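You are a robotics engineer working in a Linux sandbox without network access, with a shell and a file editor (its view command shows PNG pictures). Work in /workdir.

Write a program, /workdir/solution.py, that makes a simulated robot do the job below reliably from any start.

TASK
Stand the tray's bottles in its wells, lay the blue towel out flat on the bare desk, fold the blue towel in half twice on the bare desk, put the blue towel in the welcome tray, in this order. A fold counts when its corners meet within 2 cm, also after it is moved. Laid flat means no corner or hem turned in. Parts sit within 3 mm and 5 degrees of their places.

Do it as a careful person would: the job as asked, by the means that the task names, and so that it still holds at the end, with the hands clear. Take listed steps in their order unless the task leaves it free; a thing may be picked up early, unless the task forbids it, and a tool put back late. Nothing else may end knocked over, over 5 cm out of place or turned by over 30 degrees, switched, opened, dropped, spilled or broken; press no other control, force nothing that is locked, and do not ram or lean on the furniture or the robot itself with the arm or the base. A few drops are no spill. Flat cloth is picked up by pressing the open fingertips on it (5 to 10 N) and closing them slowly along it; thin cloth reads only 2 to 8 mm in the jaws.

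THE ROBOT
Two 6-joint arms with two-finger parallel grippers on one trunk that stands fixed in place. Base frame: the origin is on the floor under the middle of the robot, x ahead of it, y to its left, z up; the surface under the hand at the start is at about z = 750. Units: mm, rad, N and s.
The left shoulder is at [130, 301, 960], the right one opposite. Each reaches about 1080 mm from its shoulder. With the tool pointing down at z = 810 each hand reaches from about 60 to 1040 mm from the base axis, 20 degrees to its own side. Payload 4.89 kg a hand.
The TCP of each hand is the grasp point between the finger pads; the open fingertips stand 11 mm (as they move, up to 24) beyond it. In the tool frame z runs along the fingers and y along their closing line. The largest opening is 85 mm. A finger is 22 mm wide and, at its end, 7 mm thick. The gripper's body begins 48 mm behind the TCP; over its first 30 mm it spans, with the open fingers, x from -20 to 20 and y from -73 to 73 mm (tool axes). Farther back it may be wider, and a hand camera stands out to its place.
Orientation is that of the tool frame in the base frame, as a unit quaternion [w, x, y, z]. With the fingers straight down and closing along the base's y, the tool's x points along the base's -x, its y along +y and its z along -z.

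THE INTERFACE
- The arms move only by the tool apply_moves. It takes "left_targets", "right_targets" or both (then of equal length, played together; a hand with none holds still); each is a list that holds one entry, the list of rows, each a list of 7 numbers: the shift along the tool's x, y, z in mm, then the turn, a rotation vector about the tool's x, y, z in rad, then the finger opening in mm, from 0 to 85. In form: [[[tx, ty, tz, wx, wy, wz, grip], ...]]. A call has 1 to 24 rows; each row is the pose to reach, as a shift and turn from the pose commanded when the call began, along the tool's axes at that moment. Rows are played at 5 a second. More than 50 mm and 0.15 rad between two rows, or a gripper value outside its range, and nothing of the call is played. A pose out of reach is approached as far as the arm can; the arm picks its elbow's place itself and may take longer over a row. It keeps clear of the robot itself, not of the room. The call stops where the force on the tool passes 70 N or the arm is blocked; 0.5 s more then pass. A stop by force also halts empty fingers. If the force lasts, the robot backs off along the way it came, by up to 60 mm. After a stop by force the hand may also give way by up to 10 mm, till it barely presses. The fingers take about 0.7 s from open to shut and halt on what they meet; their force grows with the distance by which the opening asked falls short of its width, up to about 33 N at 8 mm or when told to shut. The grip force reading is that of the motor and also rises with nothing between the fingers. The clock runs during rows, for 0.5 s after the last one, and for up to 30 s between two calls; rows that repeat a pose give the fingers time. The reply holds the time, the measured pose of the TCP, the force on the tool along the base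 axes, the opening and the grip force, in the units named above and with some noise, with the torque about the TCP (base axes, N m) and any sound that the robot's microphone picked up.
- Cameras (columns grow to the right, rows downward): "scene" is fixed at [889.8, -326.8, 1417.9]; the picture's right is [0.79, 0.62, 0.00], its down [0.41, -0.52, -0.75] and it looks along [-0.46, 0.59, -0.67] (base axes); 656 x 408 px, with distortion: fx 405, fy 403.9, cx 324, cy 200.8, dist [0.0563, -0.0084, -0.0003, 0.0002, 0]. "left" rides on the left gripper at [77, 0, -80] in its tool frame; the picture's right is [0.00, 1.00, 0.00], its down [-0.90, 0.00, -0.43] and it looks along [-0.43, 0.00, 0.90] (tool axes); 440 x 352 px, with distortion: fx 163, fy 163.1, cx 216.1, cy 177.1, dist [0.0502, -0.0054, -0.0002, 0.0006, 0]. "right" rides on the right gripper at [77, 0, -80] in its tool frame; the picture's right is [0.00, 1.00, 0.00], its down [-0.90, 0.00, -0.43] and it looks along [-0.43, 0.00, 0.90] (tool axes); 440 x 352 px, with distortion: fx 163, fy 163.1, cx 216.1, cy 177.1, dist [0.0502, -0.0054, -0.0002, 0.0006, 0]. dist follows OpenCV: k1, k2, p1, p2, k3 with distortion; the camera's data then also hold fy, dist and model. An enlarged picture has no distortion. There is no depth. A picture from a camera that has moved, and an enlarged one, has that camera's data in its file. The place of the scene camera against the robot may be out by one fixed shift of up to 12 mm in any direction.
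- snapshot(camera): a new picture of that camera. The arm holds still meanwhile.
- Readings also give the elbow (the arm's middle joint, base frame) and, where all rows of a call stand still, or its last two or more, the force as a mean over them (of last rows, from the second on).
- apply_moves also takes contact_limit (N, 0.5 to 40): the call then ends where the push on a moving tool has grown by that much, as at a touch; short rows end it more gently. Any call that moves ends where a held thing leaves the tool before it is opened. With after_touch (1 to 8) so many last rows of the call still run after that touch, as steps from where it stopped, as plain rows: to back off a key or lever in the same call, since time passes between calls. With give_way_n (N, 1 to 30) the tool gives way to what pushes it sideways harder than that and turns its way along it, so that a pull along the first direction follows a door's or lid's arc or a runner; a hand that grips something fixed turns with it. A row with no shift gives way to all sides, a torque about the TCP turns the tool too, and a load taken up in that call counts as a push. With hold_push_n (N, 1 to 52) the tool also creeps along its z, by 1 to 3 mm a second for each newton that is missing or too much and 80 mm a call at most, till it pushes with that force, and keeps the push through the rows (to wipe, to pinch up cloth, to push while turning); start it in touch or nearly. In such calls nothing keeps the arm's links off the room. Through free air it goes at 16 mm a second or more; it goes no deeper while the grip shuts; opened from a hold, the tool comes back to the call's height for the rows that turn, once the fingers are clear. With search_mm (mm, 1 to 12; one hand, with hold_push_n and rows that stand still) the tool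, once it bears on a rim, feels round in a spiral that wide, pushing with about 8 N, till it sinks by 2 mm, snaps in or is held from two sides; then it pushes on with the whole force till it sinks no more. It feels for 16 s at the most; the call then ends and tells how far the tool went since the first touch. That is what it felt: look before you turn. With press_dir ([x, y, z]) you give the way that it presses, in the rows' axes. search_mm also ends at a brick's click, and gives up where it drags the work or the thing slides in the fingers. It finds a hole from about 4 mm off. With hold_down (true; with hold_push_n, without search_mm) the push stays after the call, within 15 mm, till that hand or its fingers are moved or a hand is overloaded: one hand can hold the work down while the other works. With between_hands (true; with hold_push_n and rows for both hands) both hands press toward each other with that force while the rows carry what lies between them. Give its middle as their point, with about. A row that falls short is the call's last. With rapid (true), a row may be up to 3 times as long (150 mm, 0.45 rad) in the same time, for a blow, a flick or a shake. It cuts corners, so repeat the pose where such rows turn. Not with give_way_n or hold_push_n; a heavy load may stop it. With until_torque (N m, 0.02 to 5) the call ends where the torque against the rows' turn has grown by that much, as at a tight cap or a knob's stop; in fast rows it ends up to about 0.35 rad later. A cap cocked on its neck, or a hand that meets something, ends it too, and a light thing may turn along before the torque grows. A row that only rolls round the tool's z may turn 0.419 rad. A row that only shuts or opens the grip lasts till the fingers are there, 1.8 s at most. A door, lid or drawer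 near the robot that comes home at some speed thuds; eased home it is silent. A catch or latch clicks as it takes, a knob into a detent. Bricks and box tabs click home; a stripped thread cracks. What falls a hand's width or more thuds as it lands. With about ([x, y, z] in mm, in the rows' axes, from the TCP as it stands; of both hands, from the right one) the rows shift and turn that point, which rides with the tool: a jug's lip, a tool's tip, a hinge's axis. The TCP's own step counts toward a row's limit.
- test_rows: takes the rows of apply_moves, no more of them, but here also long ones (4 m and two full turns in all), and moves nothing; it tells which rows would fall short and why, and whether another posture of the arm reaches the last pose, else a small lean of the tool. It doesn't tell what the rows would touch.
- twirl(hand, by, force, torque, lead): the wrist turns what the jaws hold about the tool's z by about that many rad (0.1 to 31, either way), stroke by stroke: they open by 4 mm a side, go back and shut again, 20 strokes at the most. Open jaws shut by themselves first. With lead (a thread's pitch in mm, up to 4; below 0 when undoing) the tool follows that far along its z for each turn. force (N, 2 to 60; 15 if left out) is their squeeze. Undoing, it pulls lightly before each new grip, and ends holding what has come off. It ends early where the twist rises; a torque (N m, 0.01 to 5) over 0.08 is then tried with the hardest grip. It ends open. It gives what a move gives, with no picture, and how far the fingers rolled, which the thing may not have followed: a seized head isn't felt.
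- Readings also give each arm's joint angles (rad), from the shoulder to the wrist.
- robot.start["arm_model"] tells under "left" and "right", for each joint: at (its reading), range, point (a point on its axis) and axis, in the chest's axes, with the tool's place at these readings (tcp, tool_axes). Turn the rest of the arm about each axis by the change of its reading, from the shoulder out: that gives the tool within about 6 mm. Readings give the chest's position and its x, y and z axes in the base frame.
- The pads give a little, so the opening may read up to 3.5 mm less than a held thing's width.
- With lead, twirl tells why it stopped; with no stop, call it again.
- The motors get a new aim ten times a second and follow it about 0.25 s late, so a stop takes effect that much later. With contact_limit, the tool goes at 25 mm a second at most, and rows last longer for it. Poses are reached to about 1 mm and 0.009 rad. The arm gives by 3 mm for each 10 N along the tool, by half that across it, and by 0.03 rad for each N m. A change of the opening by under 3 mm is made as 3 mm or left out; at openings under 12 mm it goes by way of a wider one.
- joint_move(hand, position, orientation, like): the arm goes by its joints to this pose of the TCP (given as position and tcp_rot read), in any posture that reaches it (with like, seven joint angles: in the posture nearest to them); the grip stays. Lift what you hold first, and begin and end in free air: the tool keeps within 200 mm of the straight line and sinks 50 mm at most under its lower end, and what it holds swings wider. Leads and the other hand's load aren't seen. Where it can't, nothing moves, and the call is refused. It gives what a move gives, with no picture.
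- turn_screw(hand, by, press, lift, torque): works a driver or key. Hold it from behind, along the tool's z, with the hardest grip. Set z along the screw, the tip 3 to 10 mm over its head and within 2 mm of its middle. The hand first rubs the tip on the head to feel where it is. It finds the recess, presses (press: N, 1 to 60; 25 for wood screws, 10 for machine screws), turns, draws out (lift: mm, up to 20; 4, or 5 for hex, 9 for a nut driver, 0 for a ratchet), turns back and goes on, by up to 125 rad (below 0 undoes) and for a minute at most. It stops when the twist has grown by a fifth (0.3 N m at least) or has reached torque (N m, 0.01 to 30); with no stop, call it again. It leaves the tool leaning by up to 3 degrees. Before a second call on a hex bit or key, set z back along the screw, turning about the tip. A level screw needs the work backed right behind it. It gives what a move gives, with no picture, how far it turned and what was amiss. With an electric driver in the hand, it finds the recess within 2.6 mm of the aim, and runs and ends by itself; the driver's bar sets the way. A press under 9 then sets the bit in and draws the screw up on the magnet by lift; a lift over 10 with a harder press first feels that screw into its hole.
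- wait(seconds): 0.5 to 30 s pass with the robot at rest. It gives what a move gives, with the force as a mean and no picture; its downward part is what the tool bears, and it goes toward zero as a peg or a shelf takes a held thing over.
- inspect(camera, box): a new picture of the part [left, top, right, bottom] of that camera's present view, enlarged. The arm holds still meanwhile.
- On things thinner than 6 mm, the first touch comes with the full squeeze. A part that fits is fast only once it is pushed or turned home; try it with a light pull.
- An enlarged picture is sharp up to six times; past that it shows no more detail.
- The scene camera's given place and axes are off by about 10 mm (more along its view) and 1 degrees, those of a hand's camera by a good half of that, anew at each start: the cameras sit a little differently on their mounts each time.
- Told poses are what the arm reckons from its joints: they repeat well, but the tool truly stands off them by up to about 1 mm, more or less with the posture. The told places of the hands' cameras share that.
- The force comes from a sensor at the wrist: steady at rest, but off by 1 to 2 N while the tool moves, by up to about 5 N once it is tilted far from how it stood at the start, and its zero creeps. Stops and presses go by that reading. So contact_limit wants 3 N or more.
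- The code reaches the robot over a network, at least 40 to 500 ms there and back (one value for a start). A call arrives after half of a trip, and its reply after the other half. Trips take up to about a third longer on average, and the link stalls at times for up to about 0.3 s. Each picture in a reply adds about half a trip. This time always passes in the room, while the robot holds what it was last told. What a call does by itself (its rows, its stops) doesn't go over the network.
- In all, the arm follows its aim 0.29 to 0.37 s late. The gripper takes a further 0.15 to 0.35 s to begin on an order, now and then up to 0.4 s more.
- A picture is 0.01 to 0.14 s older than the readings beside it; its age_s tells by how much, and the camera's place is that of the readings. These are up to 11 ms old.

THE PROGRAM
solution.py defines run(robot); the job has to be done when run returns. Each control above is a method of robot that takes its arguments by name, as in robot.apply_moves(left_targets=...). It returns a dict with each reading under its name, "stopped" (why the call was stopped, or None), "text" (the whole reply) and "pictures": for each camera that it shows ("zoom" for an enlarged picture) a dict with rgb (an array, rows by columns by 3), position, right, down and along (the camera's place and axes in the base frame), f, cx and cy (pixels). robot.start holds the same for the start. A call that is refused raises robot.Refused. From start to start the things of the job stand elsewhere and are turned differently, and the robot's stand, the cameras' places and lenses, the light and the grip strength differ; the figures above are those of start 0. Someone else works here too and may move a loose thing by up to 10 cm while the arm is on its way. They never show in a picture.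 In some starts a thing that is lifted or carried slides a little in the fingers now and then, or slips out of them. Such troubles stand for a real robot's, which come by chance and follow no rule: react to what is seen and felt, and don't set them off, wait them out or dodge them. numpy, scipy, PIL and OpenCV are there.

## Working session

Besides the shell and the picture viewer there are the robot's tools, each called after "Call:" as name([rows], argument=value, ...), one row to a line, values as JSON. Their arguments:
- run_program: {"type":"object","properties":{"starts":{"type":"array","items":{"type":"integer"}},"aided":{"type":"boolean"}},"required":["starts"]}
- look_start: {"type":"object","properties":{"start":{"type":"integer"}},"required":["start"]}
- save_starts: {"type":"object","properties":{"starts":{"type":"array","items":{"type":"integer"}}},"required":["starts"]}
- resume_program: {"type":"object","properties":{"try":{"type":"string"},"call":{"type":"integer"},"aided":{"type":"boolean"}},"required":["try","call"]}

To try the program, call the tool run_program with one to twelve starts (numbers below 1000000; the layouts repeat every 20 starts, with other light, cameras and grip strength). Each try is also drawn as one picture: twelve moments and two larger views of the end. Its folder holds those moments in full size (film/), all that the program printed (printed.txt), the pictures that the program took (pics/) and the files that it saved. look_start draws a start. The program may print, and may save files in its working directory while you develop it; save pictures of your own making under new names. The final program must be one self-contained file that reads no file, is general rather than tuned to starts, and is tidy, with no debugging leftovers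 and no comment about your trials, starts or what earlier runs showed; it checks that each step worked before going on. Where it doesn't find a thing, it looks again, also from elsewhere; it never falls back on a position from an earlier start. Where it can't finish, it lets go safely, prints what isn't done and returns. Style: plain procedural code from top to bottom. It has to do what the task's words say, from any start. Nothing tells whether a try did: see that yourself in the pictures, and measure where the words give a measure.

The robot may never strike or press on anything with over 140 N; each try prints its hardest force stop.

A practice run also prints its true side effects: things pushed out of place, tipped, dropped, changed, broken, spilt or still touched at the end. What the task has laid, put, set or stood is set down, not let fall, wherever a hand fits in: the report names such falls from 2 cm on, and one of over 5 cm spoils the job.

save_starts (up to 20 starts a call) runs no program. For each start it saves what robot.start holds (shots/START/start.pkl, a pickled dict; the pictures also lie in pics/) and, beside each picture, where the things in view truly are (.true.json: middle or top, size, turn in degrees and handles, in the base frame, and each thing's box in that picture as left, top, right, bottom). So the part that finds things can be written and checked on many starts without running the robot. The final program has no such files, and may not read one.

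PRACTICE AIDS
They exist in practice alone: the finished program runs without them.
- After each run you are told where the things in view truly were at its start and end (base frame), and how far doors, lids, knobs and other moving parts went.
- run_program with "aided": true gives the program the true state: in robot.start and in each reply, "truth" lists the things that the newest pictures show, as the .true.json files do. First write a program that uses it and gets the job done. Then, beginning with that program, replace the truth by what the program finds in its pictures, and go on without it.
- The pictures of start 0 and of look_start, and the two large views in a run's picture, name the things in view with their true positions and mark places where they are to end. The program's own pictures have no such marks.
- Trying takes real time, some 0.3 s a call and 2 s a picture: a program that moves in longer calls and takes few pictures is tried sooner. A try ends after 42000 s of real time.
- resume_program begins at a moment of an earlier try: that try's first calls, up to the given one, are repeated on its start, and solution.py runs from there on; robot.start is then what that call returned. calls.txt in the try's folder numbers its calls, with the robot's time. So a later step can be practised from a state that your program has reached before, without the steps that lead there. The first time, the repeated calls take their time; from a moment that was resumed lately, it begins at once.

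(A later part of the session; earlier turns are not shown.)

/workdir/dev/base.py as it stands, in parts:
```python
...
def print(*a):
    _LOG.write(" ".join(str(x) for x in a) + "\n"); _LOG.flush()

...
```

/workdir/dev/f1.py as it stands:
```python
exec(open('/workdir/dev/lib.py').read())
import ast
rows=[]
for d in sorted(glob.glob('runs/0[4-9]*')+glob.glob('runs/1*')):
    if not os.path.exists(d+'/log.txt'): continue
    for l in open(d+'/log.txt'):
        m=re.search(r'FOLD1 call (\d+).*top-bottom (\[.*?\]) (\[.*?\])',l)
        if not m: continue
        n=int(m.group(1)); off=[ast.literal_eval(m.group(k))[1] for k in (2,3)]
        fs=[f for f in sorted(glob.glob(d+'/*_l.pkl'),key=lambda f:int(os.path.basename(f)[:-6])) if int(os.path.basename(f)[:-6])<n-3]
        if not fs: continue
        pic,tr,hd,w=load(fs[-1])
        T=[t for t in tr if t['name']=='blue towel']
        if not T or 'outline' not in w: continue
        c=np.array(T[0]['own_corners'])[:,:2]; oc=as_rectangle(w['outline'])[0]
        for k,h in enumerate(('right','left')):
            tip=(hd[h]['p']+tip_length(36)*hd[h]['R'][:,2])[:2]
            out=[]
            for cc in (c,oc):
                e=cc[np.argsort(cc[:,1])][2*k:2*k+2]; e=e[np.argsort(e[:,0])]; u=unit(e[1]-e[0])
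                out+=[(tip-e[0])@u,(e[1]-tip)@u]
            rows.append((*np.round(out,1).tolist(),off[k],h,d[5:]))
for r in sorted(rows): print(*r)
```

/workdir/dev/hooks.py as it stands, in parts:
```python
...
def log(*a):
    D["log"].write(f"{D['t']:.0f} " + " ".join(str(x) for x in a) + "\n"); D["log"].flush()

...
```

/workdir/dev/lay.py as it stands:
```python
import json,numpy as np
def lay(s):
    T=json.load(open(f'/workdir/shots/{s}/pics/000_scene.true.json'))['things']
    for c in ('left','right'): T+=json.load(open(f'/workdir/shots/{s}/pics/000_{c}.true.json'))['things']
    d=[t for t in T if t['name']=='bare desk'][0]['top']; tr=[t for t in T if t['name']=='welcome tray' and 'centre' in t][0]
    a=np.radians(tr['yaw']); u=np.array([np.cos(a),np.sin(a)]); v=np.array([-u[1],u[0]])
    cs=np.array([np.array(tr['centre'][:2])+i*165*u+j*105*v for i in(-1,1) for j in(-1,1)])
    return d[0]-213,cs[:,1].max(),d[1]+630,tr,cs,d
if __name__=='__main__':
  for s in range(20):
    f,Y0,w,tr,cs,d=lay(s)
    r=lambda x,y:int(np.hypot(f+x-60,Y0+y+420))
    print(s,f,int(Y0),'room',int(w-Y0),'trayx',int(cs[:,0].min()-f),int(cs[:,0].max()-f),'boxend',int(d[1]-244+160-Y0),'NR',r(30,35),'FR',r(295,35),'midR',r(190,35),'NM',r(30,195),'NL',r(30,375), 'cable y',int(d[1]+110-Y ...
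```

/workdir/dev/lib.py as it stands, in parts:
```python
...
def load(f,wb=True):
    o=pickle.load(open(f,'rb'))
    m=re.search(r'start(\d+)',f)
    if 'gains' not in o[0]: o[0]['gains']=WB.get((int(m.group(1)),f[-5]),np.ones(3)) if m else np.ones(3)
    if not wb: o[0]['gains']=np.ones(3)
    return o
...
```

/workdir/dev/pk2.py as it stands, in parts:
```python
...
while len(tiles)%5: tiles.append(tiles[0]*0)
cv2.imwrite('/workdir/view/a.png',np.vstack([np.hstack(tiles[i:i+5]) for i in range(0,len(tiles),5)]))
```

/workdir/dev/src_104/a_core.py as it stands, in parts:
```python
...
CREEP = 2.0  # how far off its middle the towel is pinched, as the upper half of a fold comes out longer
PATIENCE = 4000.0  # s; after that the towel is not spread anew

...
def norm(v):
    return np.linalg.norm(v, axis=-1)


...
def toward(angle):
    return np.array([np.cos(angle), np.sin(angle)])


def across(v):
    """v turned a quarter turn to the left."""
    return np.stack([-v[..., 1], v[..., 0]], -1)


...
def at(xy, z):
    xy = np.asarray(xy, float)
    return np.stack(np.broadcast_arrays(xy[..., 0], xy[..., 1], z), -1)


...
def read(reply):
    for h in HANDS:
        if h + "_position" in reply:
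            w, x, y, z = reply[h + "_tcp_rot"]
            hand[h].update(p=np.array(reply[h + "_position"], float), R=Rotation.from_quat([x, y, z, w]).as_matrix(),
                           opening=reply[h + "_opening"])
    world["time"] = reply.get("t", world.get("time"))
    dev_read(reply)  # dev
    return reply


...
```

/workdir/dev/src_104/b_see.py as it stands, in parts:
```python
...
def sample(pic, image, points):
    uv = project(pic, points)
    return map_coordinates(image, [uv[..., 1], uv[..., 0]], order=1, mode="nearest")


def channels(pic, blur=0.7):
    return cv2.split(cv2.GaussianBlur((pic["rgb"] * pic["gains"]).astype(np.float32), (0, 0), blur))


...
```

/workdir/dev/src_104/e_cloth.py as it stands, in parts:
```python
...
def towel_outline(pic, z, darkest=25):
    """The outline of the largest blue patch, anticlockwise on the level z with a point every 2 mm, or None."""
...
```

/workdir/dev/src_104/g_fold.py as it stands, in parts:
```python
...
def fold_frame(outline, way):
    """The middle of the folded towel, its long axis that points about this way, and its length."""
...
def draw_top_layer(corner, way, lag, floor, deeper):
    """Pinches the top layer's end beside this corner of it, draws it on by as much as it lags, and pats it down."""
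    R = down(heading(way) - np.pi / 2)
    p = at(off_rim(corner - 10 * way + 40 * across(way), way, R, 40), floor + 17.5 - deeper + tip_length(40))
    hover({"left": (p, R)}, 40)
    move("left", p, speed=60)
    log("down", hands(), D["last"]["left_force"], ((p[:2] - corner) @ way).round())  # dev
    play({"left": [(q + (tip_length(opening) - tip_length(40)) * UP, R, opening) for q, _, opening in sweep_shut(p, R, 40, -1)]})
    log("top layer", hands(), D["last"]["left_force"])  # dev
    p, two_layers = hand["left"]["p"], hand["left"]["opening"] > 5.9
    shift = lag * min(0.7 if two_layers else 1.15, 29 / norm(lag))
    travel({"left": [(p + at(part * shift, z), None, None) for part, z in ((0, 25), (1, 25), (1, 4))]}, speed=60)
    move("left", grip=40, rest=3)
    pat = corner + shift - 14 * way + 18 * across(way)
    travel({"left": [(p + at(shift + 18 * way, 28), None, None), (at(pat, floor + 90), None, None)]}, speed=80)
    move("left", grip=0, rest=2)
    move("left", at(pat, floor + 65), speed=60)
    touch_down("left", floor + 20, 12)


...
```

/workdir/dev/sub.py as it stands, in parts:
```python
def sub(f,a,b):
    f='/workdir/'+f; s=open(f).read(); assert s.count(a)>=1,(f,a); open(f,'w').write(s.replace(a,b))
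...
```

```bash
cd /workdir && cat dev/lib.py | head -60; grep -n "def fold_report" -A22 dev/hooks.py; python3 dev/f1.py | grep left | grep -E " (09[1-9]|10[0-9])" | awk '{printf "%5.1f %5.1f %4d %s\n", $1-$2, $3-$4, $5, $7}' | sort -n | column -c 200
```

```text
import os,sys,glob,pickle,numpy as np,cv2
sys.path.insert(0,'/workdir/dev')
os.chdir('/tmp')
exec(''.join(open(f).read() for f in sorted(glob.glob('/workdir/src/*.py'))+['/workdir/dev/hooks.py']))
os.chdir('/workdir')
from lay import lay
np.set_printoptions(precision=1,suppress=True,linewidth=200)
import re
WB=pickle.load(open('/workdir/dev/wb.pkl','rb')) if os.path.exists('/workdir/dev/wb.pkl') else {}
def load(f,wb=True):
    o=pickle.load(open(f,'rb'))
    m=re.search(r'start(\d+)',f)
    if 'gains' not in o[0]: o[0]['gains']=WB.get((int(m.group(1)),f[-5]),np.ones(3)) if m else np.ones(3)
    if not wb: o[0]['gains']=np.ones(3)
    return o
def set_layout(s):
    f,Y0,w,tr,cs,d=lay(s)
    u = toward(np.radians(tr["yaw"])); v = across(u) * np.sign(across(u)[0])
    note_tray(np.array([tr["centre"][:2] + 132 * u + k * 63 * v for k in (-1, 0, 1)]), -u)
    world.update(front=d[0] - 225, wall=d[1] + 642)
59:def fold_report(tag, outline, way):
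60-    middle, along, length = fold_frame(outline, way)
61-    local = (outline - middle) @ np.c_[along, across(along)]
62-    widths = [round(np.ptp(local[np.abs(local[:, 0] - s * (length / 2 - 25)) < 10, 1])) for s in (-1, 0, 1)]
63-    extra = ""
64-    if truth("blue towel"):
65-        c = np.array(truth("blue towel")[0]["own_corners"]); c = c[np.argsort(c[:, 2])]
66-        l = (c[:, :2] - middle) @ np.c_[along, across(along)]
67-        if tag == "FOLD1":
68-            ends = [l[l[:, 0] * s > 0] for s in (-1, 1)]
69-            extra = "top-bottom " + " ".join(str((e[-1] - e[0]).round().astype(int).tolist()) for e in ends if len(e))
70-        else:
71-            d = l - l.mean(0)
72-            extra = f"along {d[:, 0].round().astype(int).tolist()} across {d[:, 1].round().astype(int).tolist()} XY {norm(l[:, None] - l).max():.0f} 3D {norm(c[:, None] - c).max():.0f}"
73-        extra += f" z {(c[:, 2] - 750).astype(int).tolist()}"
74-    log(tag, f"call {D['n'] - 1} len {length:.0f} widths {widths} sides {as_rectangle(outline)[1].round().astype(int).tolist()} area {area(outline) / TOWEL_LONG / TOWEL_SHORT:.3f}", extra)
75-
76-def dev_border(*a):
77-    D["border"] = a
78-
79-class Enough(Exception):
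80-    pass
81-bash: column: command not found
```

```bash
cd /workdir && python3 dev/f1.py > /tmp/f1.txt; grep left /tmp/f1.txt | grep -E " (09[1-9]|10[0-9])" | awk '{printf "%5.1f %5.1f %4d %s\n", $1-$2, $3-$4, $5, $7}' | sort -n | paste - - - -; echo;  grep right /tmp/f1.txt | grep -E " (09[1-9]|10[0-9])" | awk '{printf "%5.1f %5.1f %4d %s\n", $1-$2, $3-$4, $5, $7}' | sort -n | paste - - - -
cat > dev/over.py <<'E'
import sys; sys.path.insert(0,'/workdir/dev')
from lib import *
import ast
R=[]
for d in sorted(glob.glob('runs/0[5-9]*')+glob.glob('runs/1*')):
    if not os.path.exists(d+'/log.txt'): continue
    ff=None
    for l in open(d+'/log.txt'):
        m=re.search(r'=== first_fold (\d+)',l)
        if m: ff=int(m.group(1))
        m=re.search(r'FOLD1 call (\d+).*top-bottom (\[.*?\]) (\[.*?\])',l)
        if not m or ff is None: continue
        f='%s/%03d_l.pkl'%(d,int(m.group(1))); g='%s/%03d_l.pkl'%(d,ff)
        if not (os.path.exists(f) and os.path.exists(g)): continue
        off=[ast.literal_eval(m.group(k))[1] for k in (2,3)]
        W=[]
        for p,z in ((f,757),(g,754)):
            o=towel_outline(load(p)[0],z)
            mid,al,L=fold_frame(o,toward(np.pi/2)); loc=(o-mid)@np.c_[al,across(al)]
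            W.append([np.ptp(loc[np.abs(loc[:,0]-s)<3,1]) for s in (-140,-100,0,100,140)])
        W=np.array(W)
        R.append((off[1],off[0],W[0].round().astype(int).tolist(),(2*W[0]-W[1]).round().astype(int).tolist(),d[5:]))
for r in sorted(R): print(*r)
E
python3 dev/over.py > /tmp/over.txt; wc -l /tmp/over.txt; cat /tmp/over.txt | paste - - | cut -c1-200
```

```text
 -8.0   4.5   51 103_start537	 -1.6   3.1   12 099_start427	 -1.6  -1.1   -7 094_start218	 -1.4   4.1   -7 099_start457
 -1.0   4.3   -7 100_start442	 -0.8   3.1   -9 103_start526	 -0.8   3.7  -11 094_start207	 -0.6   3.4   -5 103_start532
 -0.3   1.4   -9 099_start458	 -0.2   1.7  -10 100_start456	 -0.2   4.0   -8 099_start427	  0.3   3.2   -4 099_start439
  0.4   3.4   -8 099_start437	  0.5   0.0   -3 098_start411	  0.7   1.9   -9 099_start433	  0.7   3.8  -11 094_start207
  0.8   4.8  -10 100_start446	  0.9   6.0  -11 098_start408	  1.0   3.1  -10 103_start535	  1.4   3.0   -5 103_start522
  1.4   3.8   -9 099_start421	  2.0   2.6   -7 098_start400	  2.0   5.5   -6 094_start214	  2.2   2.4   -7 100_start452
  2.2   3.6   -7 100_start440	  2.2   4.6   -5 103_start557	  2.3   4.3   -6 094_start209	  2.3   4.5   -8 098_start401
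  2.4   4.7  -15 099_start427	  2.6   2.0   14 099_start425	  2.8   2.9   -5 091_start150	  2.8   3.6   -5 099_start429
  3.0   5.0   -7 098_start406	  3.2   2.3   -7 098_start410	  3.3   2.5   -4 100_start444	  3.4   2.8   15 091_start147
  3.4   3.0   -6 099_start437	  3.4   3.0   12 100_start452	  3.5   4.5   -6 100_start443	  3.7   4.7   -4 091_start178
  3.9   2.4   -4 100_start451	  4.2   3.5   -8 091_start143	  4.2   4.1   11 098_start407	  4.2   5.4   -5 100_start455
  4.3   3.5   -4 099_start425	  4.3   4.7  -11 099_start433	  4.3  -0.7   -5 098_start418	  4.4   4.3   -3 100_start448
  4.5   3.8   -6 099_start430	  4.7   0.8   11 103_start528	  4.8   2.2   -6 098_start409	  4.8   3.4   -6 098_start417
  5.3   5.3   -6 099_start422	  5.6   4.2   -7 098_start403	  5.6   6.7   -3 094_start215	  5.7   5.3   -6 094_start217
  6.0   3.2   -5 094_start202	  6.1   4.2  -12 099_start438	  6.1   5.3   -8 094_start204	  6.4   4.5  -12 100_start478
  6.6   4.3   13 099_start433	  6.8   4.1   -5 091_start146	  6.8   4.4   -6 094_start201	  7.0   3.8   -5 103_start524
  7.0   4.5   -2 091_start156	  7.1   6.0   -5 098_start414	  7.2   2.6   -5 103_start527	  7.4   5.7  -11 091_start141
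  7.6   5.0   -9 091_start177	  7.7   4.2   17 094_start212	  8.3   3.7    9 103_start527	  8.5   4.3   -5 094_start219
  9.2   5.0   -9 103_start530	 10.0   4.0  -10 103_start538	 10.1   5.9  -10 103_start558	 10.3   5.2   -4 100_start477
 10.6   5.5   -5 103_start528			

 -8.2  -4.7   -9 098_start418	 -6.7  -2.2    4 099_start433	 -5.9  -6.9   -9 099_start433	 -4.4   0.7  -10 103_start535
 -3.3   4.2  -11 099_start421	 -2.8  -0.7   -9 099_start433	 -2.3  -3.0   -6 100_start448	 -2.1  -3.2   -7 099_start430
 -1.3   2.9   -7 094_start202	 -1.2  -2.7   -6 091_start178	 -0.8  -5.0   -6 094_start215	 -0.7  -2.2   -5 091_start150
 -0.7  -2.2   -6 094_start218	  0.0   4.0    0 098_start409	  0.1   3.5   -8 103_start527	  0.4   1.9   -6 100_start451
  0.6  -0.3   -4 098_start411	  1.0   4.1  -12 100_start478	  1.3   5.7   -6 103_start530	  1.4  -0.3   -7 091_start143
  1.5   3.4   -3 099_start429	  1.7  -0.5   -9 103_start528	  1.9   3.5   -6 094_start217	  1.9   4.8   -9 098_start414
  2.1   3.8   -8 098_start407	  2.1  -1.2  -10 098_start408	  2.4   1.2  -11 099_start438	  2.4   2.7   -3 094_start201
  2.5   5.1   -5 099_start457	  2.6   4.2   -9 091_start147	  2.6   5.2  -10 091_start177	  2.7   4.1   -7 103_start537
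  2.8   4.5   -7 103_start522	  2.9   4.3   -8 094_start219	  3.0   2.3   -9 099_start458	  3.1   3.1   -5 100_start440
  3.5   3.4  -11 091_start141	  3.5   4.0   -5 098_start406	  3.8   3.7   -6 103_start557	  3.9   5.4   -7 100_start477
  4.1   3.9   -6 094_start214	  4.1   4.0   -7 100_start452	  4.2   4.8   -6 094_start209	  4.3   2.3   -5 100_start443
  4.5   2.5   -5 098_start403	  4.5   6.4  -13 103_start538	  4.9   5.9   -8 099_start422	  5.2   3.7   -6 103_start532
  5.7   3.5   -3 099_start437	  5.8   3.0   -6 103_start527	  5.8   3.0   -7 091_start146	  5.8   3.8   -7 094_start212
  5.8   5.3   -8 098_start417	  5.9   6.5  -13 103_start558	  6.1   3.2   -5 099_start437	  6.3   4.4   -7 100_start452
  6.4   4.1   -6 100_start442	  6.5   6.4   -5 103_start528	  6.6   2.9   -6 100_start455	  6.8   2.3   -2 099_start427
  6.9   2.2    4 099_start427	  7.0   3.7   -7 098_start400	  7.0   7.5   -5 094_start204	  7.1   4.7   -8 099_start425
  7.1   5.0   -5 100_start456	  7.1   6.5   -5 100_start444	  7.8   2.8   12 099_start427	  8.2   3.7   -5 099_start439
  8.4   5.6   -7 094_start207	  8.5   3.2   11 100_start446	  9.0   4.5   -5 098_start401	  9.1   3.4   -6 099_start425
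  9.1   6.9   -5 103_start524	  9.7   3.1    1 103_start526	  9.9   4.1   -6 094_start207	 11.2  10.8   -7 098_start410
 11.7   9.3   -7 091_start156			
105 /tmp/over.txt
-22 -9 [146, 146, 148, 147, 148] [-3, -3, 0, 3, 14] 076_start130	-15 4 [144, 145, 150, 150, 147] [-4, -4, 3, 5, -1] 099_start427
-13 -7 [148, 146, 147, 149, 149] [-1, -5, -1, 6, 6] 061_start17	-12 -12 [149, 150, 151, 150, 150] [4, 4, 2, -1, 0] 100_start478
-12 -11 [151, 150, 151, 151, 150] [14, 11, 5, 2, 3] 099_start438	-12 -6 [147, 150, 149, 150, 149] [0, 5, 0, 1, -1] 071_start121
-11 -11 [150, 149, 150, 148, 147] [9, 6, 4, -1, -2] 091_start141	-11 -10 [149, 149, 148, 148, 147] [6, 4, 2, 2, 0] 098_start408
-11 -7 [146, 150, 150, 149, 149] [-6, 3, 3, 5, 6] 094_start207	-11 -6 [149, 150, 150, 148, 148] [1, 1, 2, 0, 1] 094_start207
-11 -3 [150, 148, 149, 151, 151] [0, -3, 0, 9, 11] 069_start109	-11 4 [142, 144, 148, 147, 146] [-10, -4, 2, 0, -1] 099_start433
-10 -13 [144, 150, 152, 150, 150] [-5, 6, 8, 1, 1] 103_start538	-10 -13 [148, 150, 151, 150, 149] [4, 5, 3, -1, 0] 103_start558
-10 -11 [146, 149, 150, 149, 148] [1, 3, 1, -1, -2] 069_start118	-10 -10 [145, 145, 146, 144, 145] [-2, -1, 3, -4, -4] 103_start535
-10 -7 [146, 147, 149, 146, 140] [-4, -2, 3, -3, -15] 069_start113	-10 -6 [146, 147, 149, 147, 147] [-6, -3, 0, -4, -4] 069_start119
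-10 -5 [145, 149, 149, 149, 149] [1, 7, 2, -1, 0] 076_start132	-10 -5 [147, 146, 150, 149, 145] [-2, -3, 3, -1, -10] 100_start456
-10 11 [144, 143, 146, 148, 148] [-9, -11, -7, -4, -2] 100_start446	-9 -11 [146, 149, 148, 148, 149] [-4, 4, 4, 6, 4] 099_start421
-9 -10 [151, 150, 150, 150, 147] [4, 2, 3, 6, -2] 091_start177	-9 -9 [142, 147, 149, 148, 149] [-7, 2, 4, 3, 3] 099_start433
-9 -9 [144, 148, 151, 150, 149] [-5, 2, 10, 6, 4] 099_start458	-9 -7 [142, 147, 150, 148, 148] [-11, 2, 11, 4, 3] 071_start125
-9 -6 [144, 148, 151, 150, 149] [-6, 3, 6, 3, 5] 103_start530	-9 1 [145, 147, 151, 150, 146] [-4, -2, 8, 9, 1] 103_start526
-8 -8 [148, 147, 149, 147, 139] [3, 3, 10, 1, -16] 076_start139	-8 -7 [143, 147, 149, 147, 146] [-6, 2, 7, 1, -1] 091_start143
-8 -6 [150, 149, 148, 150, 150] [7, 4, 0, 1, 0] 069_start103	-8 -5 [147, 148, 149, 145, 140] [-1, 1, 2, -6, -16] 094_start204
-8 -5 [149, 148, 150, 148, 141] [1, 1, 5, 2, -13] 098_start401	-8 -4 [142, 148, 151, 150, 151] [-9, 3, 9, 7, 8] 061_start10
-8 -3 [146, 148, 149, 148, 147] [-2, 3, 6, 1, 1] 099_start437	-8 -2 [148, 147, 149, 149, 146] [1, -1, 6, 5, -3] 099_start427
-7 -8 [148, 149, 149, 148, 145] [-1, 1, 1, -1, -7] 076_start129	-7 -7 [139, 147, 151, 149, 149] [-14, 2, 11, 6, 6] 098_start410
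-7 -7 [145, 148, 150, 149, 150] [-4, 2, 7, 3, 4] 098_start400	-7 -7 [150, 149, 148, 150, 151] [4, 2, -1, 4, 6] 100_start452
-7 -6 [141, 148, 152, 150, 149] [-11, 3, 11, 5, 3] 094_start218	-7 -6 [145, 149, 149, 147, 148] [-3, 5, 8, -1, 0] 100_start442
-7 -6 [147, 147, 147, 146, 146] [1, 3, 5, -1, -3] 071_start122	-7 -5 [144, 146, 147, 148, 148] [-5, 0, -2, -2, 0] 076_start131
-7 -5 [144, 148, 149, 148, 147] [-6, 4, 7, 3, 0] 100_start440	-7 -5 [145, 149, 149, 148, 149] [-9, 1, 3, 0, 1] 098_start406
-7 -5 [147, 150, 150, 151, 150] [5, 9, 2, 1, 1] 069_start101	-7 -5 [149, 148, 147, 149, 150] [5, 3, -1, 1, 2] 098_start403
-7 -5 [149, 150, 151, 147, 146] [3, 6, 9, 1, -2] 099_start457	-7 -3 [149, 149, 148, 147, 146] [1, 2, -3, -2, -4] 076_start126
-7 -2 [147, 148, 149, 149, 149] [0, 2, 5, 4, 4] 061_start0	-6 -8 [149, 148, 150, 150, 142] [4, -1, 2, 1, -14] 098_start417
-6 -8 [149, 149, 149, 148, 146] [5, 5, 5, 0, -2] 099_start422	-6 -7 [139, 148, 149, 151, 151] [-13, 3, 1, 3, 4] 099_start430
-6 -6 [146, 147, 150, 148, 148] [-1, 2, 9, 4, 2] 094_start214	-6 -6 [147, 150, 150, 147, 148] [4, 9, 8, -2, -1] 094_start217
-6 -6 [150, 149, 148, 148, 143] [1, 0, -1, -3, -12] 094_start209	-6 -5 [141, 147, 149, 148, 147] [-12, 3, 6, 3, 3] 076_start120
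-6 -5 [143, 147, 150, 149, 148] [-6, 3, 8, 4, 3] 100_start443	-6 -5 [146, 150, 151, 148, 149] [-4, 4, 7, -1, 1] 076_start137
-6 -5 [149, 149, 150, 148, 145] [3, 3, 6, 2, -6] 099_start437	-6 -3 [149, 147, 146, 147, 148] [6, 3, 0, 1, 3] 094_start201
-6 0 [147, 146, 148, 149, 149] [2, 0, 2, 1, 3] 098_start409	-6 20 [149, 148, 149, 146, 142] [3, 0, 3, 1, -7] 071_start127
-5 -9 [141, 147, 149, 147, 148] [-11, 1, 6, 0, 1] 098_start414	-5 -9 [147, 149, 151, 150, 150] [1, 7, 10, 6, 6] 098_start418
-5 -8 [148, 148, 149, 149, 144] [-3, -3, 1, 3, -8] 094_start219	-5 -8 [150, 149, 150, 149, 145] [6, 5, 5, 3, -7] 103_start527
-5 -7 [142, 146, 149, 147, 147] [-6, 1, 7, 4, 3] 076_start135	-5 -7 [145, 148, 148, 147, 148] [-2, 4, 3, 1, 3] 103_start522
-5 -7 [145, 148, 148, 148, 147] [-3, 4, 5, 3, 0] 094_start202	-5 -7 [149, 149, 150, 149, 147] [3, 3, 4, 1, -3] 091_start146
-5 -6 [138, 146, 150, 148, 148] [-16, 1, 8, 3, 3] 103_start532	-5 -6 [145, 148, 150, 149, 150] [-4, 3, 10, 6, 5] 100_start455
-5 -6 [149, 148, 149, 148, 141] [3, 2, 4, 3, -10] 103_start557	-5 -5 [142, 148, 151, 150, 149] [-8, 4, 9, 6, 3] 091_start150
-5 -5 [145, 149, 150, 149, 148] [-3, 5, 9, 5, 3] 103_start528	-5 -5 [145, 149, 150, 150, 150] [-5, 5, 7, 5, 5] 103_start524
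-5 -4 [140, 146, 148, 148, 147] [-12, 1, 7, 4, 4] 069_start113	-5 -3 [143, 148, 150, 147, 148] [-7, 4, 8, 0, 2] 099_start429
-5 -3 [144, 147, 150, 149, 150] [-5, 1, 6, 3, 6] 076_start136	-5 -3 [147, 147, 150, 149, 146] [1, 3, 7, 3, -4] 069_start115
-4 -7 [147, 148, 149, 147, 142] [-1, 0, 4, -1, -13] 076_start134	-4 -7 [150, 149, 149, 149, 143] [2, -1, -1, -1, -12] 100_start477
-4 -6 [137, 146, 150, 148, 146] [-19, 0, 10, 3, -1] 071_start128	-4 -6 [137, 147, 148, 148, 147] [-18, 2, 6, 4, 3] 100_start451
-4 -6 [142, 147, 149, 148, 147] [-8, 2, 8, 2, 2] 071_start124	-4 -6 [146, 149, 150, 149, 143] [0, 6, 9, 3, -11] 091_start178
-4 -6 [149, 149, 150, 149, 148] [4, 5, 8, 3, 2] 099_start425	-4 -5 [144, 148, 149, 148, 148] [-5, 3, 6, 2, 2] 100_start444
-4 -5 [149, 147, 149, 148, 137] [4, 1, 7, 2, -21] 099_start439	-3 -6 [140, 146, 149, 148, 149] [-14, 0, 6, 4, 6] 100_start448
-3 -6 [143, 148, 150, 149, 150] [-10, -1, 5, 3, 3] 094_start215	-3 -4 [144, 148, 150, 148, 149] [-4, 4, 7, 4, 6] 098_start411
-2 -7 [140, 147, 150, 149, 149] [-12, 2, 9, 6, 7] 091_start156	9 -6 [148, 150, 148, 144, 144] [3, 8, 5, -3, -4] 103_start527
11 -9 [143, 148, 150, 144, 145] [-7, 2, 5, -7, -5] 103_start528	11 -8 [148, 149, 147, 142, 143] [5, 6, 5, -6, -4] 098_start407
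12 -7 [143, 148, 149, 145, 146] [-8, 3, 6, -4, -2] 100_start452	12 12 [146, 146, 148, 147, 148] [-2, -2, 5, 2, 1] 099_start427
13 -9 [141, 147, 148, 144, 143] [-11, 1, 4, -5, -6] 099_start433	14 -8 [147, 149, 147, 145, 146] [-1, 5, 2, -5, -3] 099_start425
15 -9 [149, 148, 146, 144, 144] [5, 3, 0, -7, -5] 091_start147	17 -7 [148, 148, 146, 145, 145] [4, 6, 1, -4, -3] 094_start212
51 -7 [148, 147, 148, 147, 140] [-1, -2, 0, 0, -3] 103_start537	
```

```bash
cd /workdir && cat dev/f1cv.py; cat > dev/over2.py <<'E'
import sys; sys.path.insert(0,'/workdir/dev')
from lib import *
R=[]
for d in sorted(glob.glob('runs/0[7-9]*')+glob.glob('runs/1*')):
    if not os.path.exists(d+'/log.txt'): continue
    for l in open(d+'/log.txt'):
        m=re.search(r'CV f1l (\d+) (\S+) (\S+) (\S+) (\S+)',l)
        if not m: continue
        f='%s/%03d_l.pkl'%(d,int(m.group(1)))
        if not os.path.exists(f): continue
        pic,tr,hd,w=load(f)
        T=[t for t in tr or [] if t['name']=='blue towel']
        if not T: continue
        v=np.array(m.groups()[1:],float); corner,way=v[:2],v[2:]
        c=np.array(T[0]['own_corners']); c=c[np.argsort(norm(c[:,:2]-corner))[:2]]; c=c[np.argsort(c[:,2])]
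        R.append((((c[1]-c[0])[:2]@across(way)),d[5:],pic,corner,way,c))
R.sort(key=lambda r:r[0]); print(len(R),[round(r[0]) for r in R])
pickle.dump(R,open('/tmp/f1l.pkl','wb'))
tiles=[]
for off,d,pic,corner,way,c in R[:16]+R[16::max(1,(len(R)-16)//8)][:8]:
    a,s=np.meshgrid(np.arange(20,-30,-0.17),np.arange(60,-20,-0.17),indexing='ij')
    pts=at(c[1,:2]+a[...,None]*way+s[...,None]*across(way),754)
    im=np.dstack([sample(pic,ch,pts) for ch in channels(pic)])[...,::-1]
    im=np.ascontiguousarray((np.clip(im/np.percentile(im,95),0,1)**0.55*255).astype(np.uint8))
    for q,col in zip(c,((0,0,255),(0,255,0))):
        e=pic['position']; qq=(e+(q-e)*(754-e[2])/(q[2]-e[2]))[:2]-c[1,:2]
        cv2.circle(im,(int((60-qq@across(way))/0.17),int((20-qq@way)/0.17)),3,col,-1)
    o=towel_outline(pic,754,8)-c[1,:2]
    for qq in o: cv2.circle(im,(int((60-qq@across(way))/0.17),int((20-qq@way)/0.17)),1,(0,255,255),-1)
    cv2.putText(im,'%s %d'%(d,round(off)),(5,20),0,0.6,(255,255,255),2); tiles.append(im)
while len(tiles)%4: tiles.append(tiles[0]*0)
cv2.imwrite('view/a.png',np.vstack([np.hstack(tiles[i:i+4]) for i in range(0,len(tiles),4)]))
E
python3 dev/over2.py
```

```text
exec(open('/workdir/dev/lib.py').read())
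for d in sorted(glob.glob('runs/*')):
    if not os.path.exists(d+'/log.txt'): continue
    for l in open(d+'/log.txt'):
        if ' CV f1l' in l:
            n,*v=l.split()[3:]; v=np.array(v,float); corner,way=v[:2],v[2:4]
            pic,tr,hd,w=load(f'{d}/{int(n):03d}_l.pkl')
            c=hem_corner(towel_outline(pic,754,8),way); top=top_corner(pic,c,way,762); A=np.c_[way,across(way)]
            C=np.array([t for t in tr if t['name']=='blue towel'][0]['own_corners']); C=C[norm(C[:,:2]-c)<100]; C=C[np.argsort(C[:,2])]
            print(d,n,(top-c)@A,((C[:,:2]-c)@A).round().tolist())
58 [-15, -12, -12, -11, -11, -10, -10, -10, -10, -9, -9, -9, -9, -9, -8, -8, -8, -7, -7, -7, -7, -7, -7, -7, -7, -6, -6, -6, -6, -6, -6, -5, -5, -5, -5, -5, -5, -5, -5, -5, -5, -4, -4, -4, -4, -4, -3, -3, 9, 10, 11, 11, 12, 12, 13, 14, 17, 51]
```

View /workdir/view/a.png

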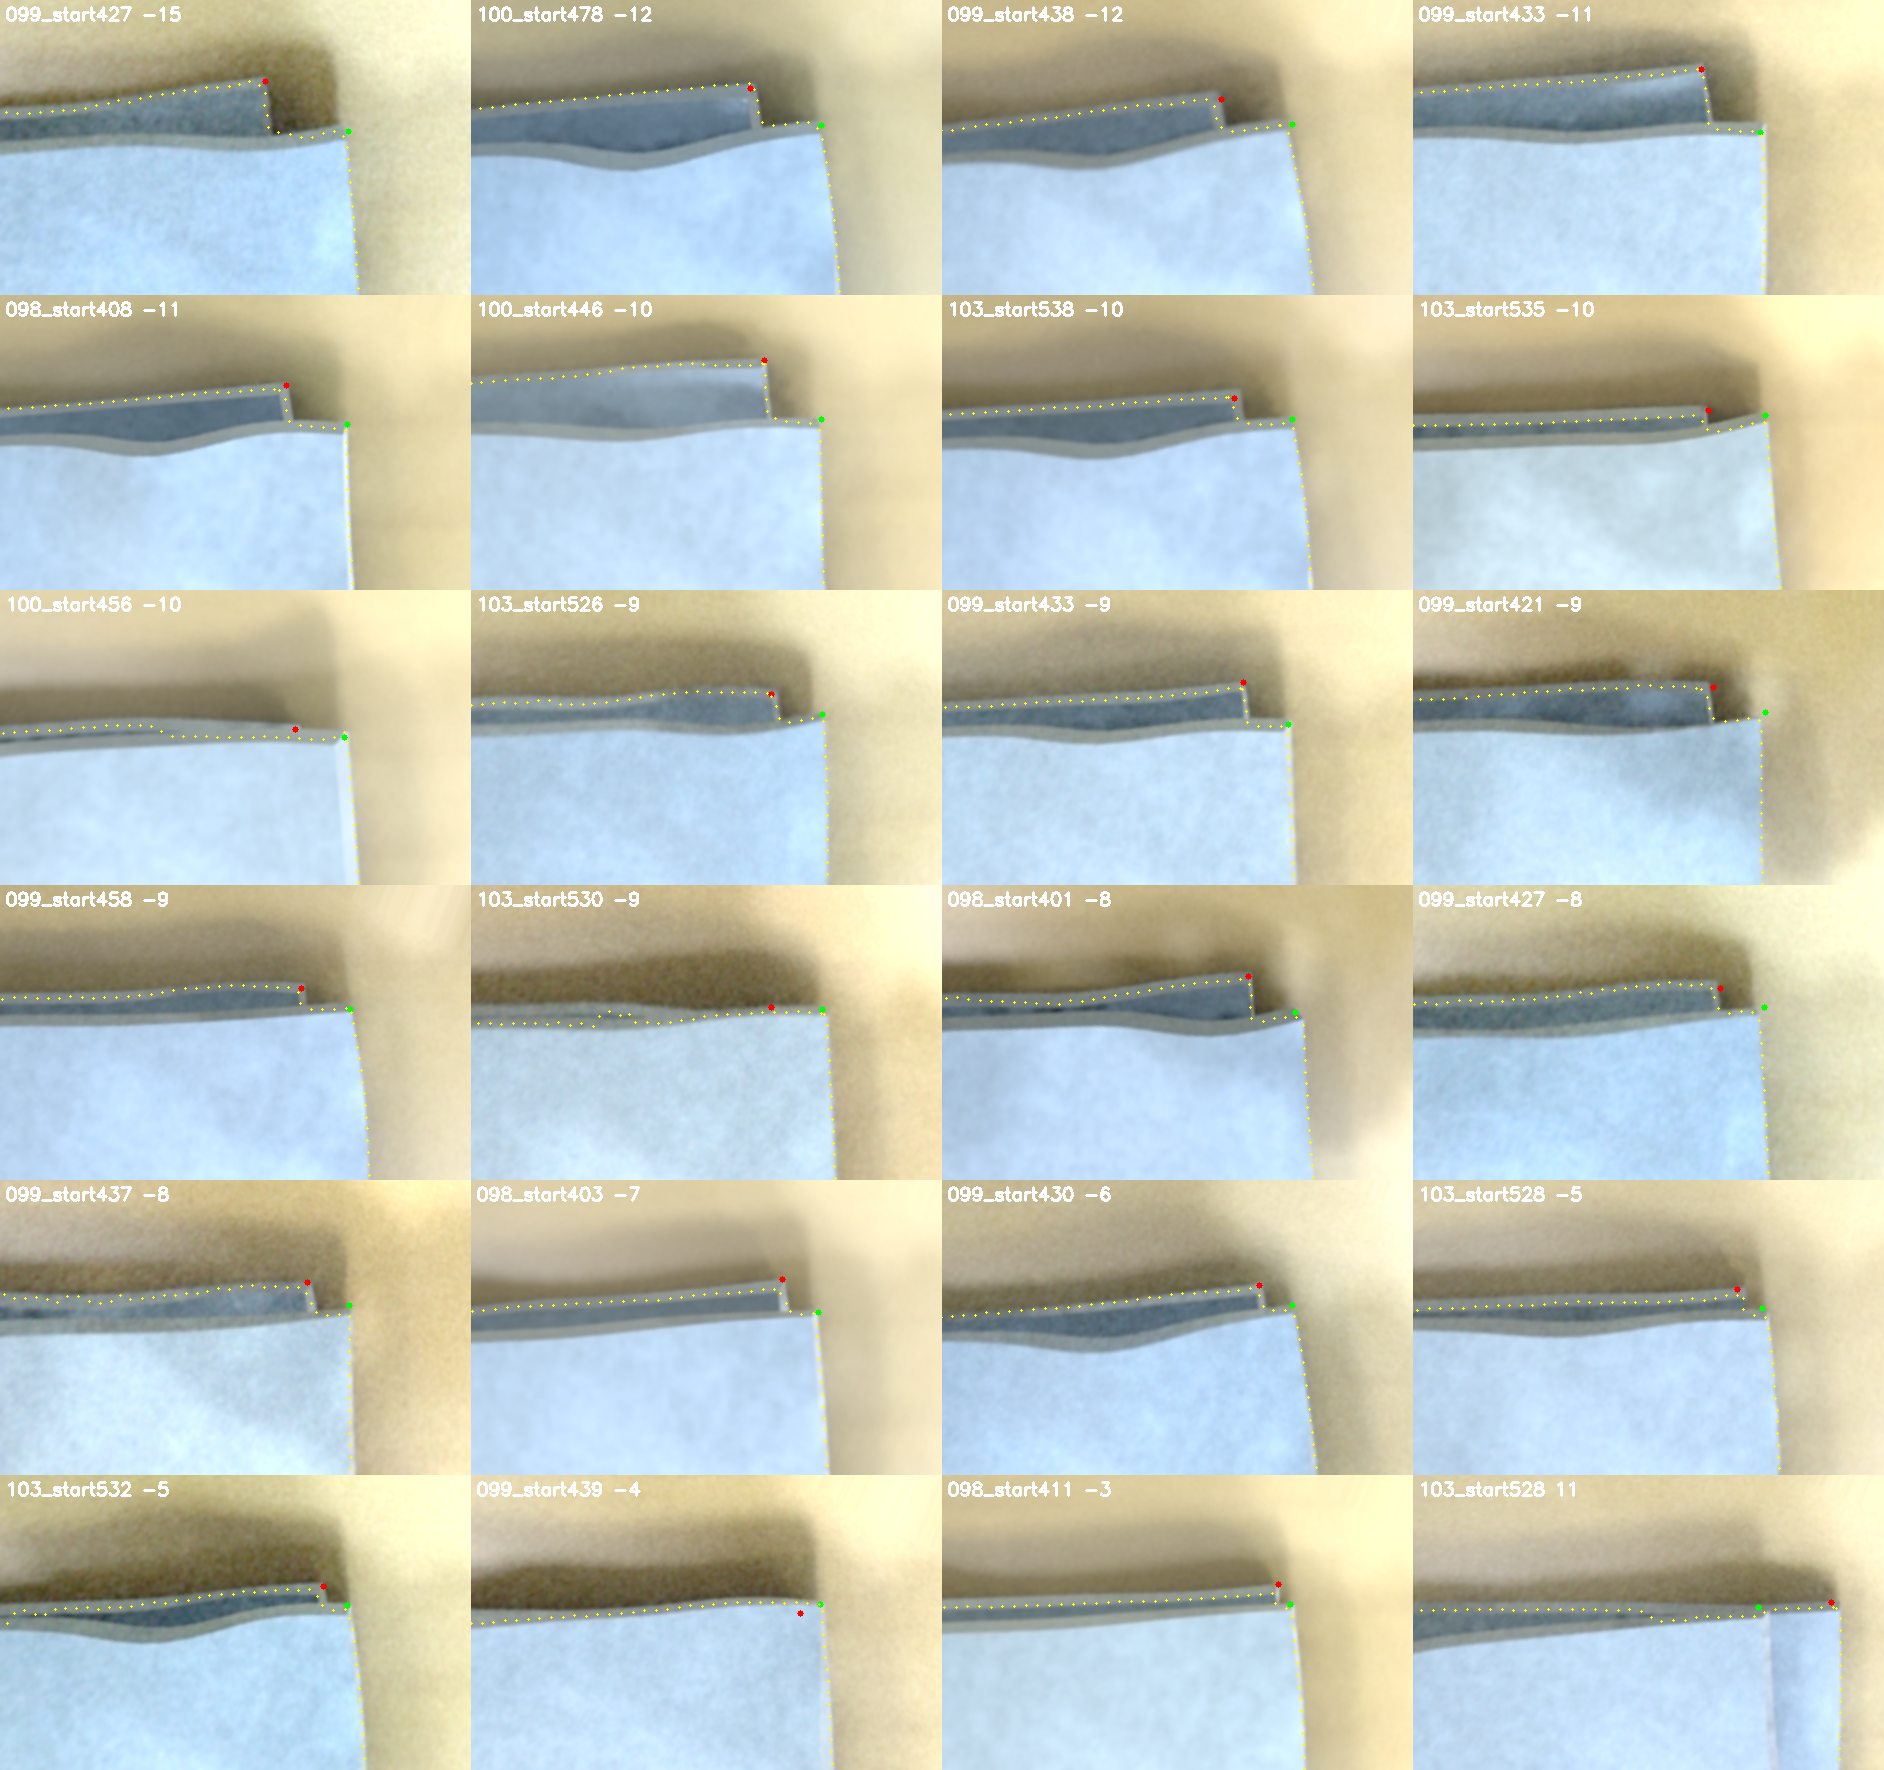

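```bash
cd /workdir && tail -45 runs/104_start605/calls.txt | cut -c1-220; for s in 607 617 618 608 602 603 604 605 610 612 613 615; do python3 - <<E
import json,glob
out=[]
for f in sorted(glob.glob('runs/104_start$s/pics/*_zoom.json')):
    j=json.load(open(f)); 
    if j['f']>500: out.append(f[-13:-10]+':%d'%j['position'][1])
print($s,out[-8:])
E
done
```

```text
186 379.3 s inspect
187 383.8 s apply_moves
188 385.7 s apply_moves
189 385.9 s inspect
190 388.7 s apply_moves
191 388.8 s inspect
192 390.1 s apply_moves
193 391.9 s apply_moves
194 392.9 s apply_moves
195 394.4 s apply_moves
196 397.4 s apply_moves
197 402.9 s apply_moves
198 404.5 s apply_moves
199 406.4 s apply_moves
200 408.0 s apply_moves
201 409.2 s apply_moves
202 412.9 s apply_moves
203 417.4 s apply_moves
204 417.5 s inspect
205 422.0 s apply_moves
206 425.3 s apply_moves
207 425.4 s inspect
208 429.9 s apply_moves
209 430.0 s inspect
210 434.5 s apply_moves
211 434.7 s inspect
212 436.9 s apply_moves
213 440.9 s apply_moves
214 443.1 s apply_moves
215 445.2 s apply_moves
216 446.8 s apply_moves
217 448.9 s apply_moves
218 450.3 s apply_moves
219 452.7 s apply_moves
220 455.1 s apply_moves
221 455.2 s inspect
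222 459.6 s apply_moves
223 459.8 s inspect
224 462.0 s apply_moves
225 462.2 s inspect
226 463.8 s apply_moves
227 466.1 s apply_moves
228 470.1 s apply_moves
229 470.2 s inspect
230 471.2 s apply_moves
607 ['047:98', '067:186', '088:259', '335:809', '350:808', '365:801', '397:361', '411:365']
617 ['071:183', '092:123', '111:54', '298:864', '313:863', '328:862', '362:309', '376:308']
618 ['046:18', '066:-40', '086:-109', '180:698', '196:697', '211:698', '244:143', '259:146']
608 ['046:-37', '066:33', '086:107', '179:658', '268:663', '283:674', '316:212', '330:212']
602 ['046:65', '068:134', '089:209', '190:760', '205:762', '221:757', '255:306', '270:305']
603 ['048:-35', '070:33', '092:108', '186:664', '202:662', '217:660', '252:206', '268:208']
604 ['047:-2', '067:84', '086:156', '182:708', '197:706', '213:703', '245:260', '261:261']
605 ['047:47', '067:132', '087:205', '185:759', '200:752', '216:754', '249:302', '264:301']
610 ['049:0', '070:82', '090:143', '162:685', '178:681', '194:681', '227:240', '242:241']
612 ['046:48', '067:134', '088:208', '185:760', '201:761', '216:759', '249:309', '264:311']
613 ['046:-15', '066:74', '086:144', '182:693', '199:689', '214:687', '247:256', '258:263']
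615 ['046:30', '066:115', '087:174', '178:728', '194:725', '209:722', '243:274', '259:274']
```

```bash
cd /workdir && python3 - <<'E'
import sys; sys.path.insert(0,'dev')
from sub import *
sub('src/g_fold.py','''    shift = lag * min(0.7 if two_layers else 1.15, 29 / norm(lag))
''','''    shift = 0.8 * lag if two_layers else lag + np.clip(lag @ way, 0, SPRING_BACK) * way
    shift = shift * min(1, 30 / norm(shift))
''')
sub('src/a_core.py','''PATIENCE = 4000.0''','''SPRING_BACK = 7.0  # how much of a pull on one layer is lost when the jaws let go
PATIENCE = 4000.0''')
E
dev/final.sh; cp solution.py dev/solution_105.py; rm -rf dev/src_105; cp -r src dev/src_105; grep -n "def draw_top_layer" -A20 solution.py
```

```text
built
1265:def draw_top_layer(corner, way, lag, floor, deeper):
1266-    """Pinches the top layer's end beside this corner of it, draws it on by as much as it lags, and pats it down."""
1267-    R = down(heading(way) - np.pi / 2)
1268-    p = at(off_rim(corner - 10 * way + 40 * across(way), way, R, 40), floor + 17.5 - deeper + tip_length(40))
1269-    hover({"left": (p, R)}, 40)
1270-    move("left", p, speed=60)
1271-    play({"left": [(q + (tip_length(opening) - tip_length(40)) * UP, R, opening) for q, _, opening in sweep_shut(p, R, 40, -1)]})
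1272-    p, two_layers = hand["left"]["p"], hand["left"]["opening"] > 5.9
1273-    shift = 0.8 * lag if two_layers else lag + np.clip(lag @ way, 0, SPRING_BACK) * way
1274-    shift = shift * min(1, 30 / norm(shift))
1275-    travel({"left": [(p + at(part * shift, z), None, None) for part, z in ((0, 25), (1, 25), (1, 4))]}, speed=60)
1276-    move("left", grip=40, rest=3)
1277-    pat = corner + shift - 14 * way + 18 * across(way)
1278-    travel({"left": [(p + at(shift + 18 * way, 28), None, None), (at(pat, floor + 90), None, None)]}, speed=80)
1279-    move("left", grip=0, rest=2)
1280-    move("left", at(pat, floor + 65), speed=60)
1281-    touch_down("left", floor + 20, 12)
1282-
1283-
1284-def upright(p, way):
1285-    """The left hand pointing down with its jaws across the way, its camera on the side where there is room."""
```

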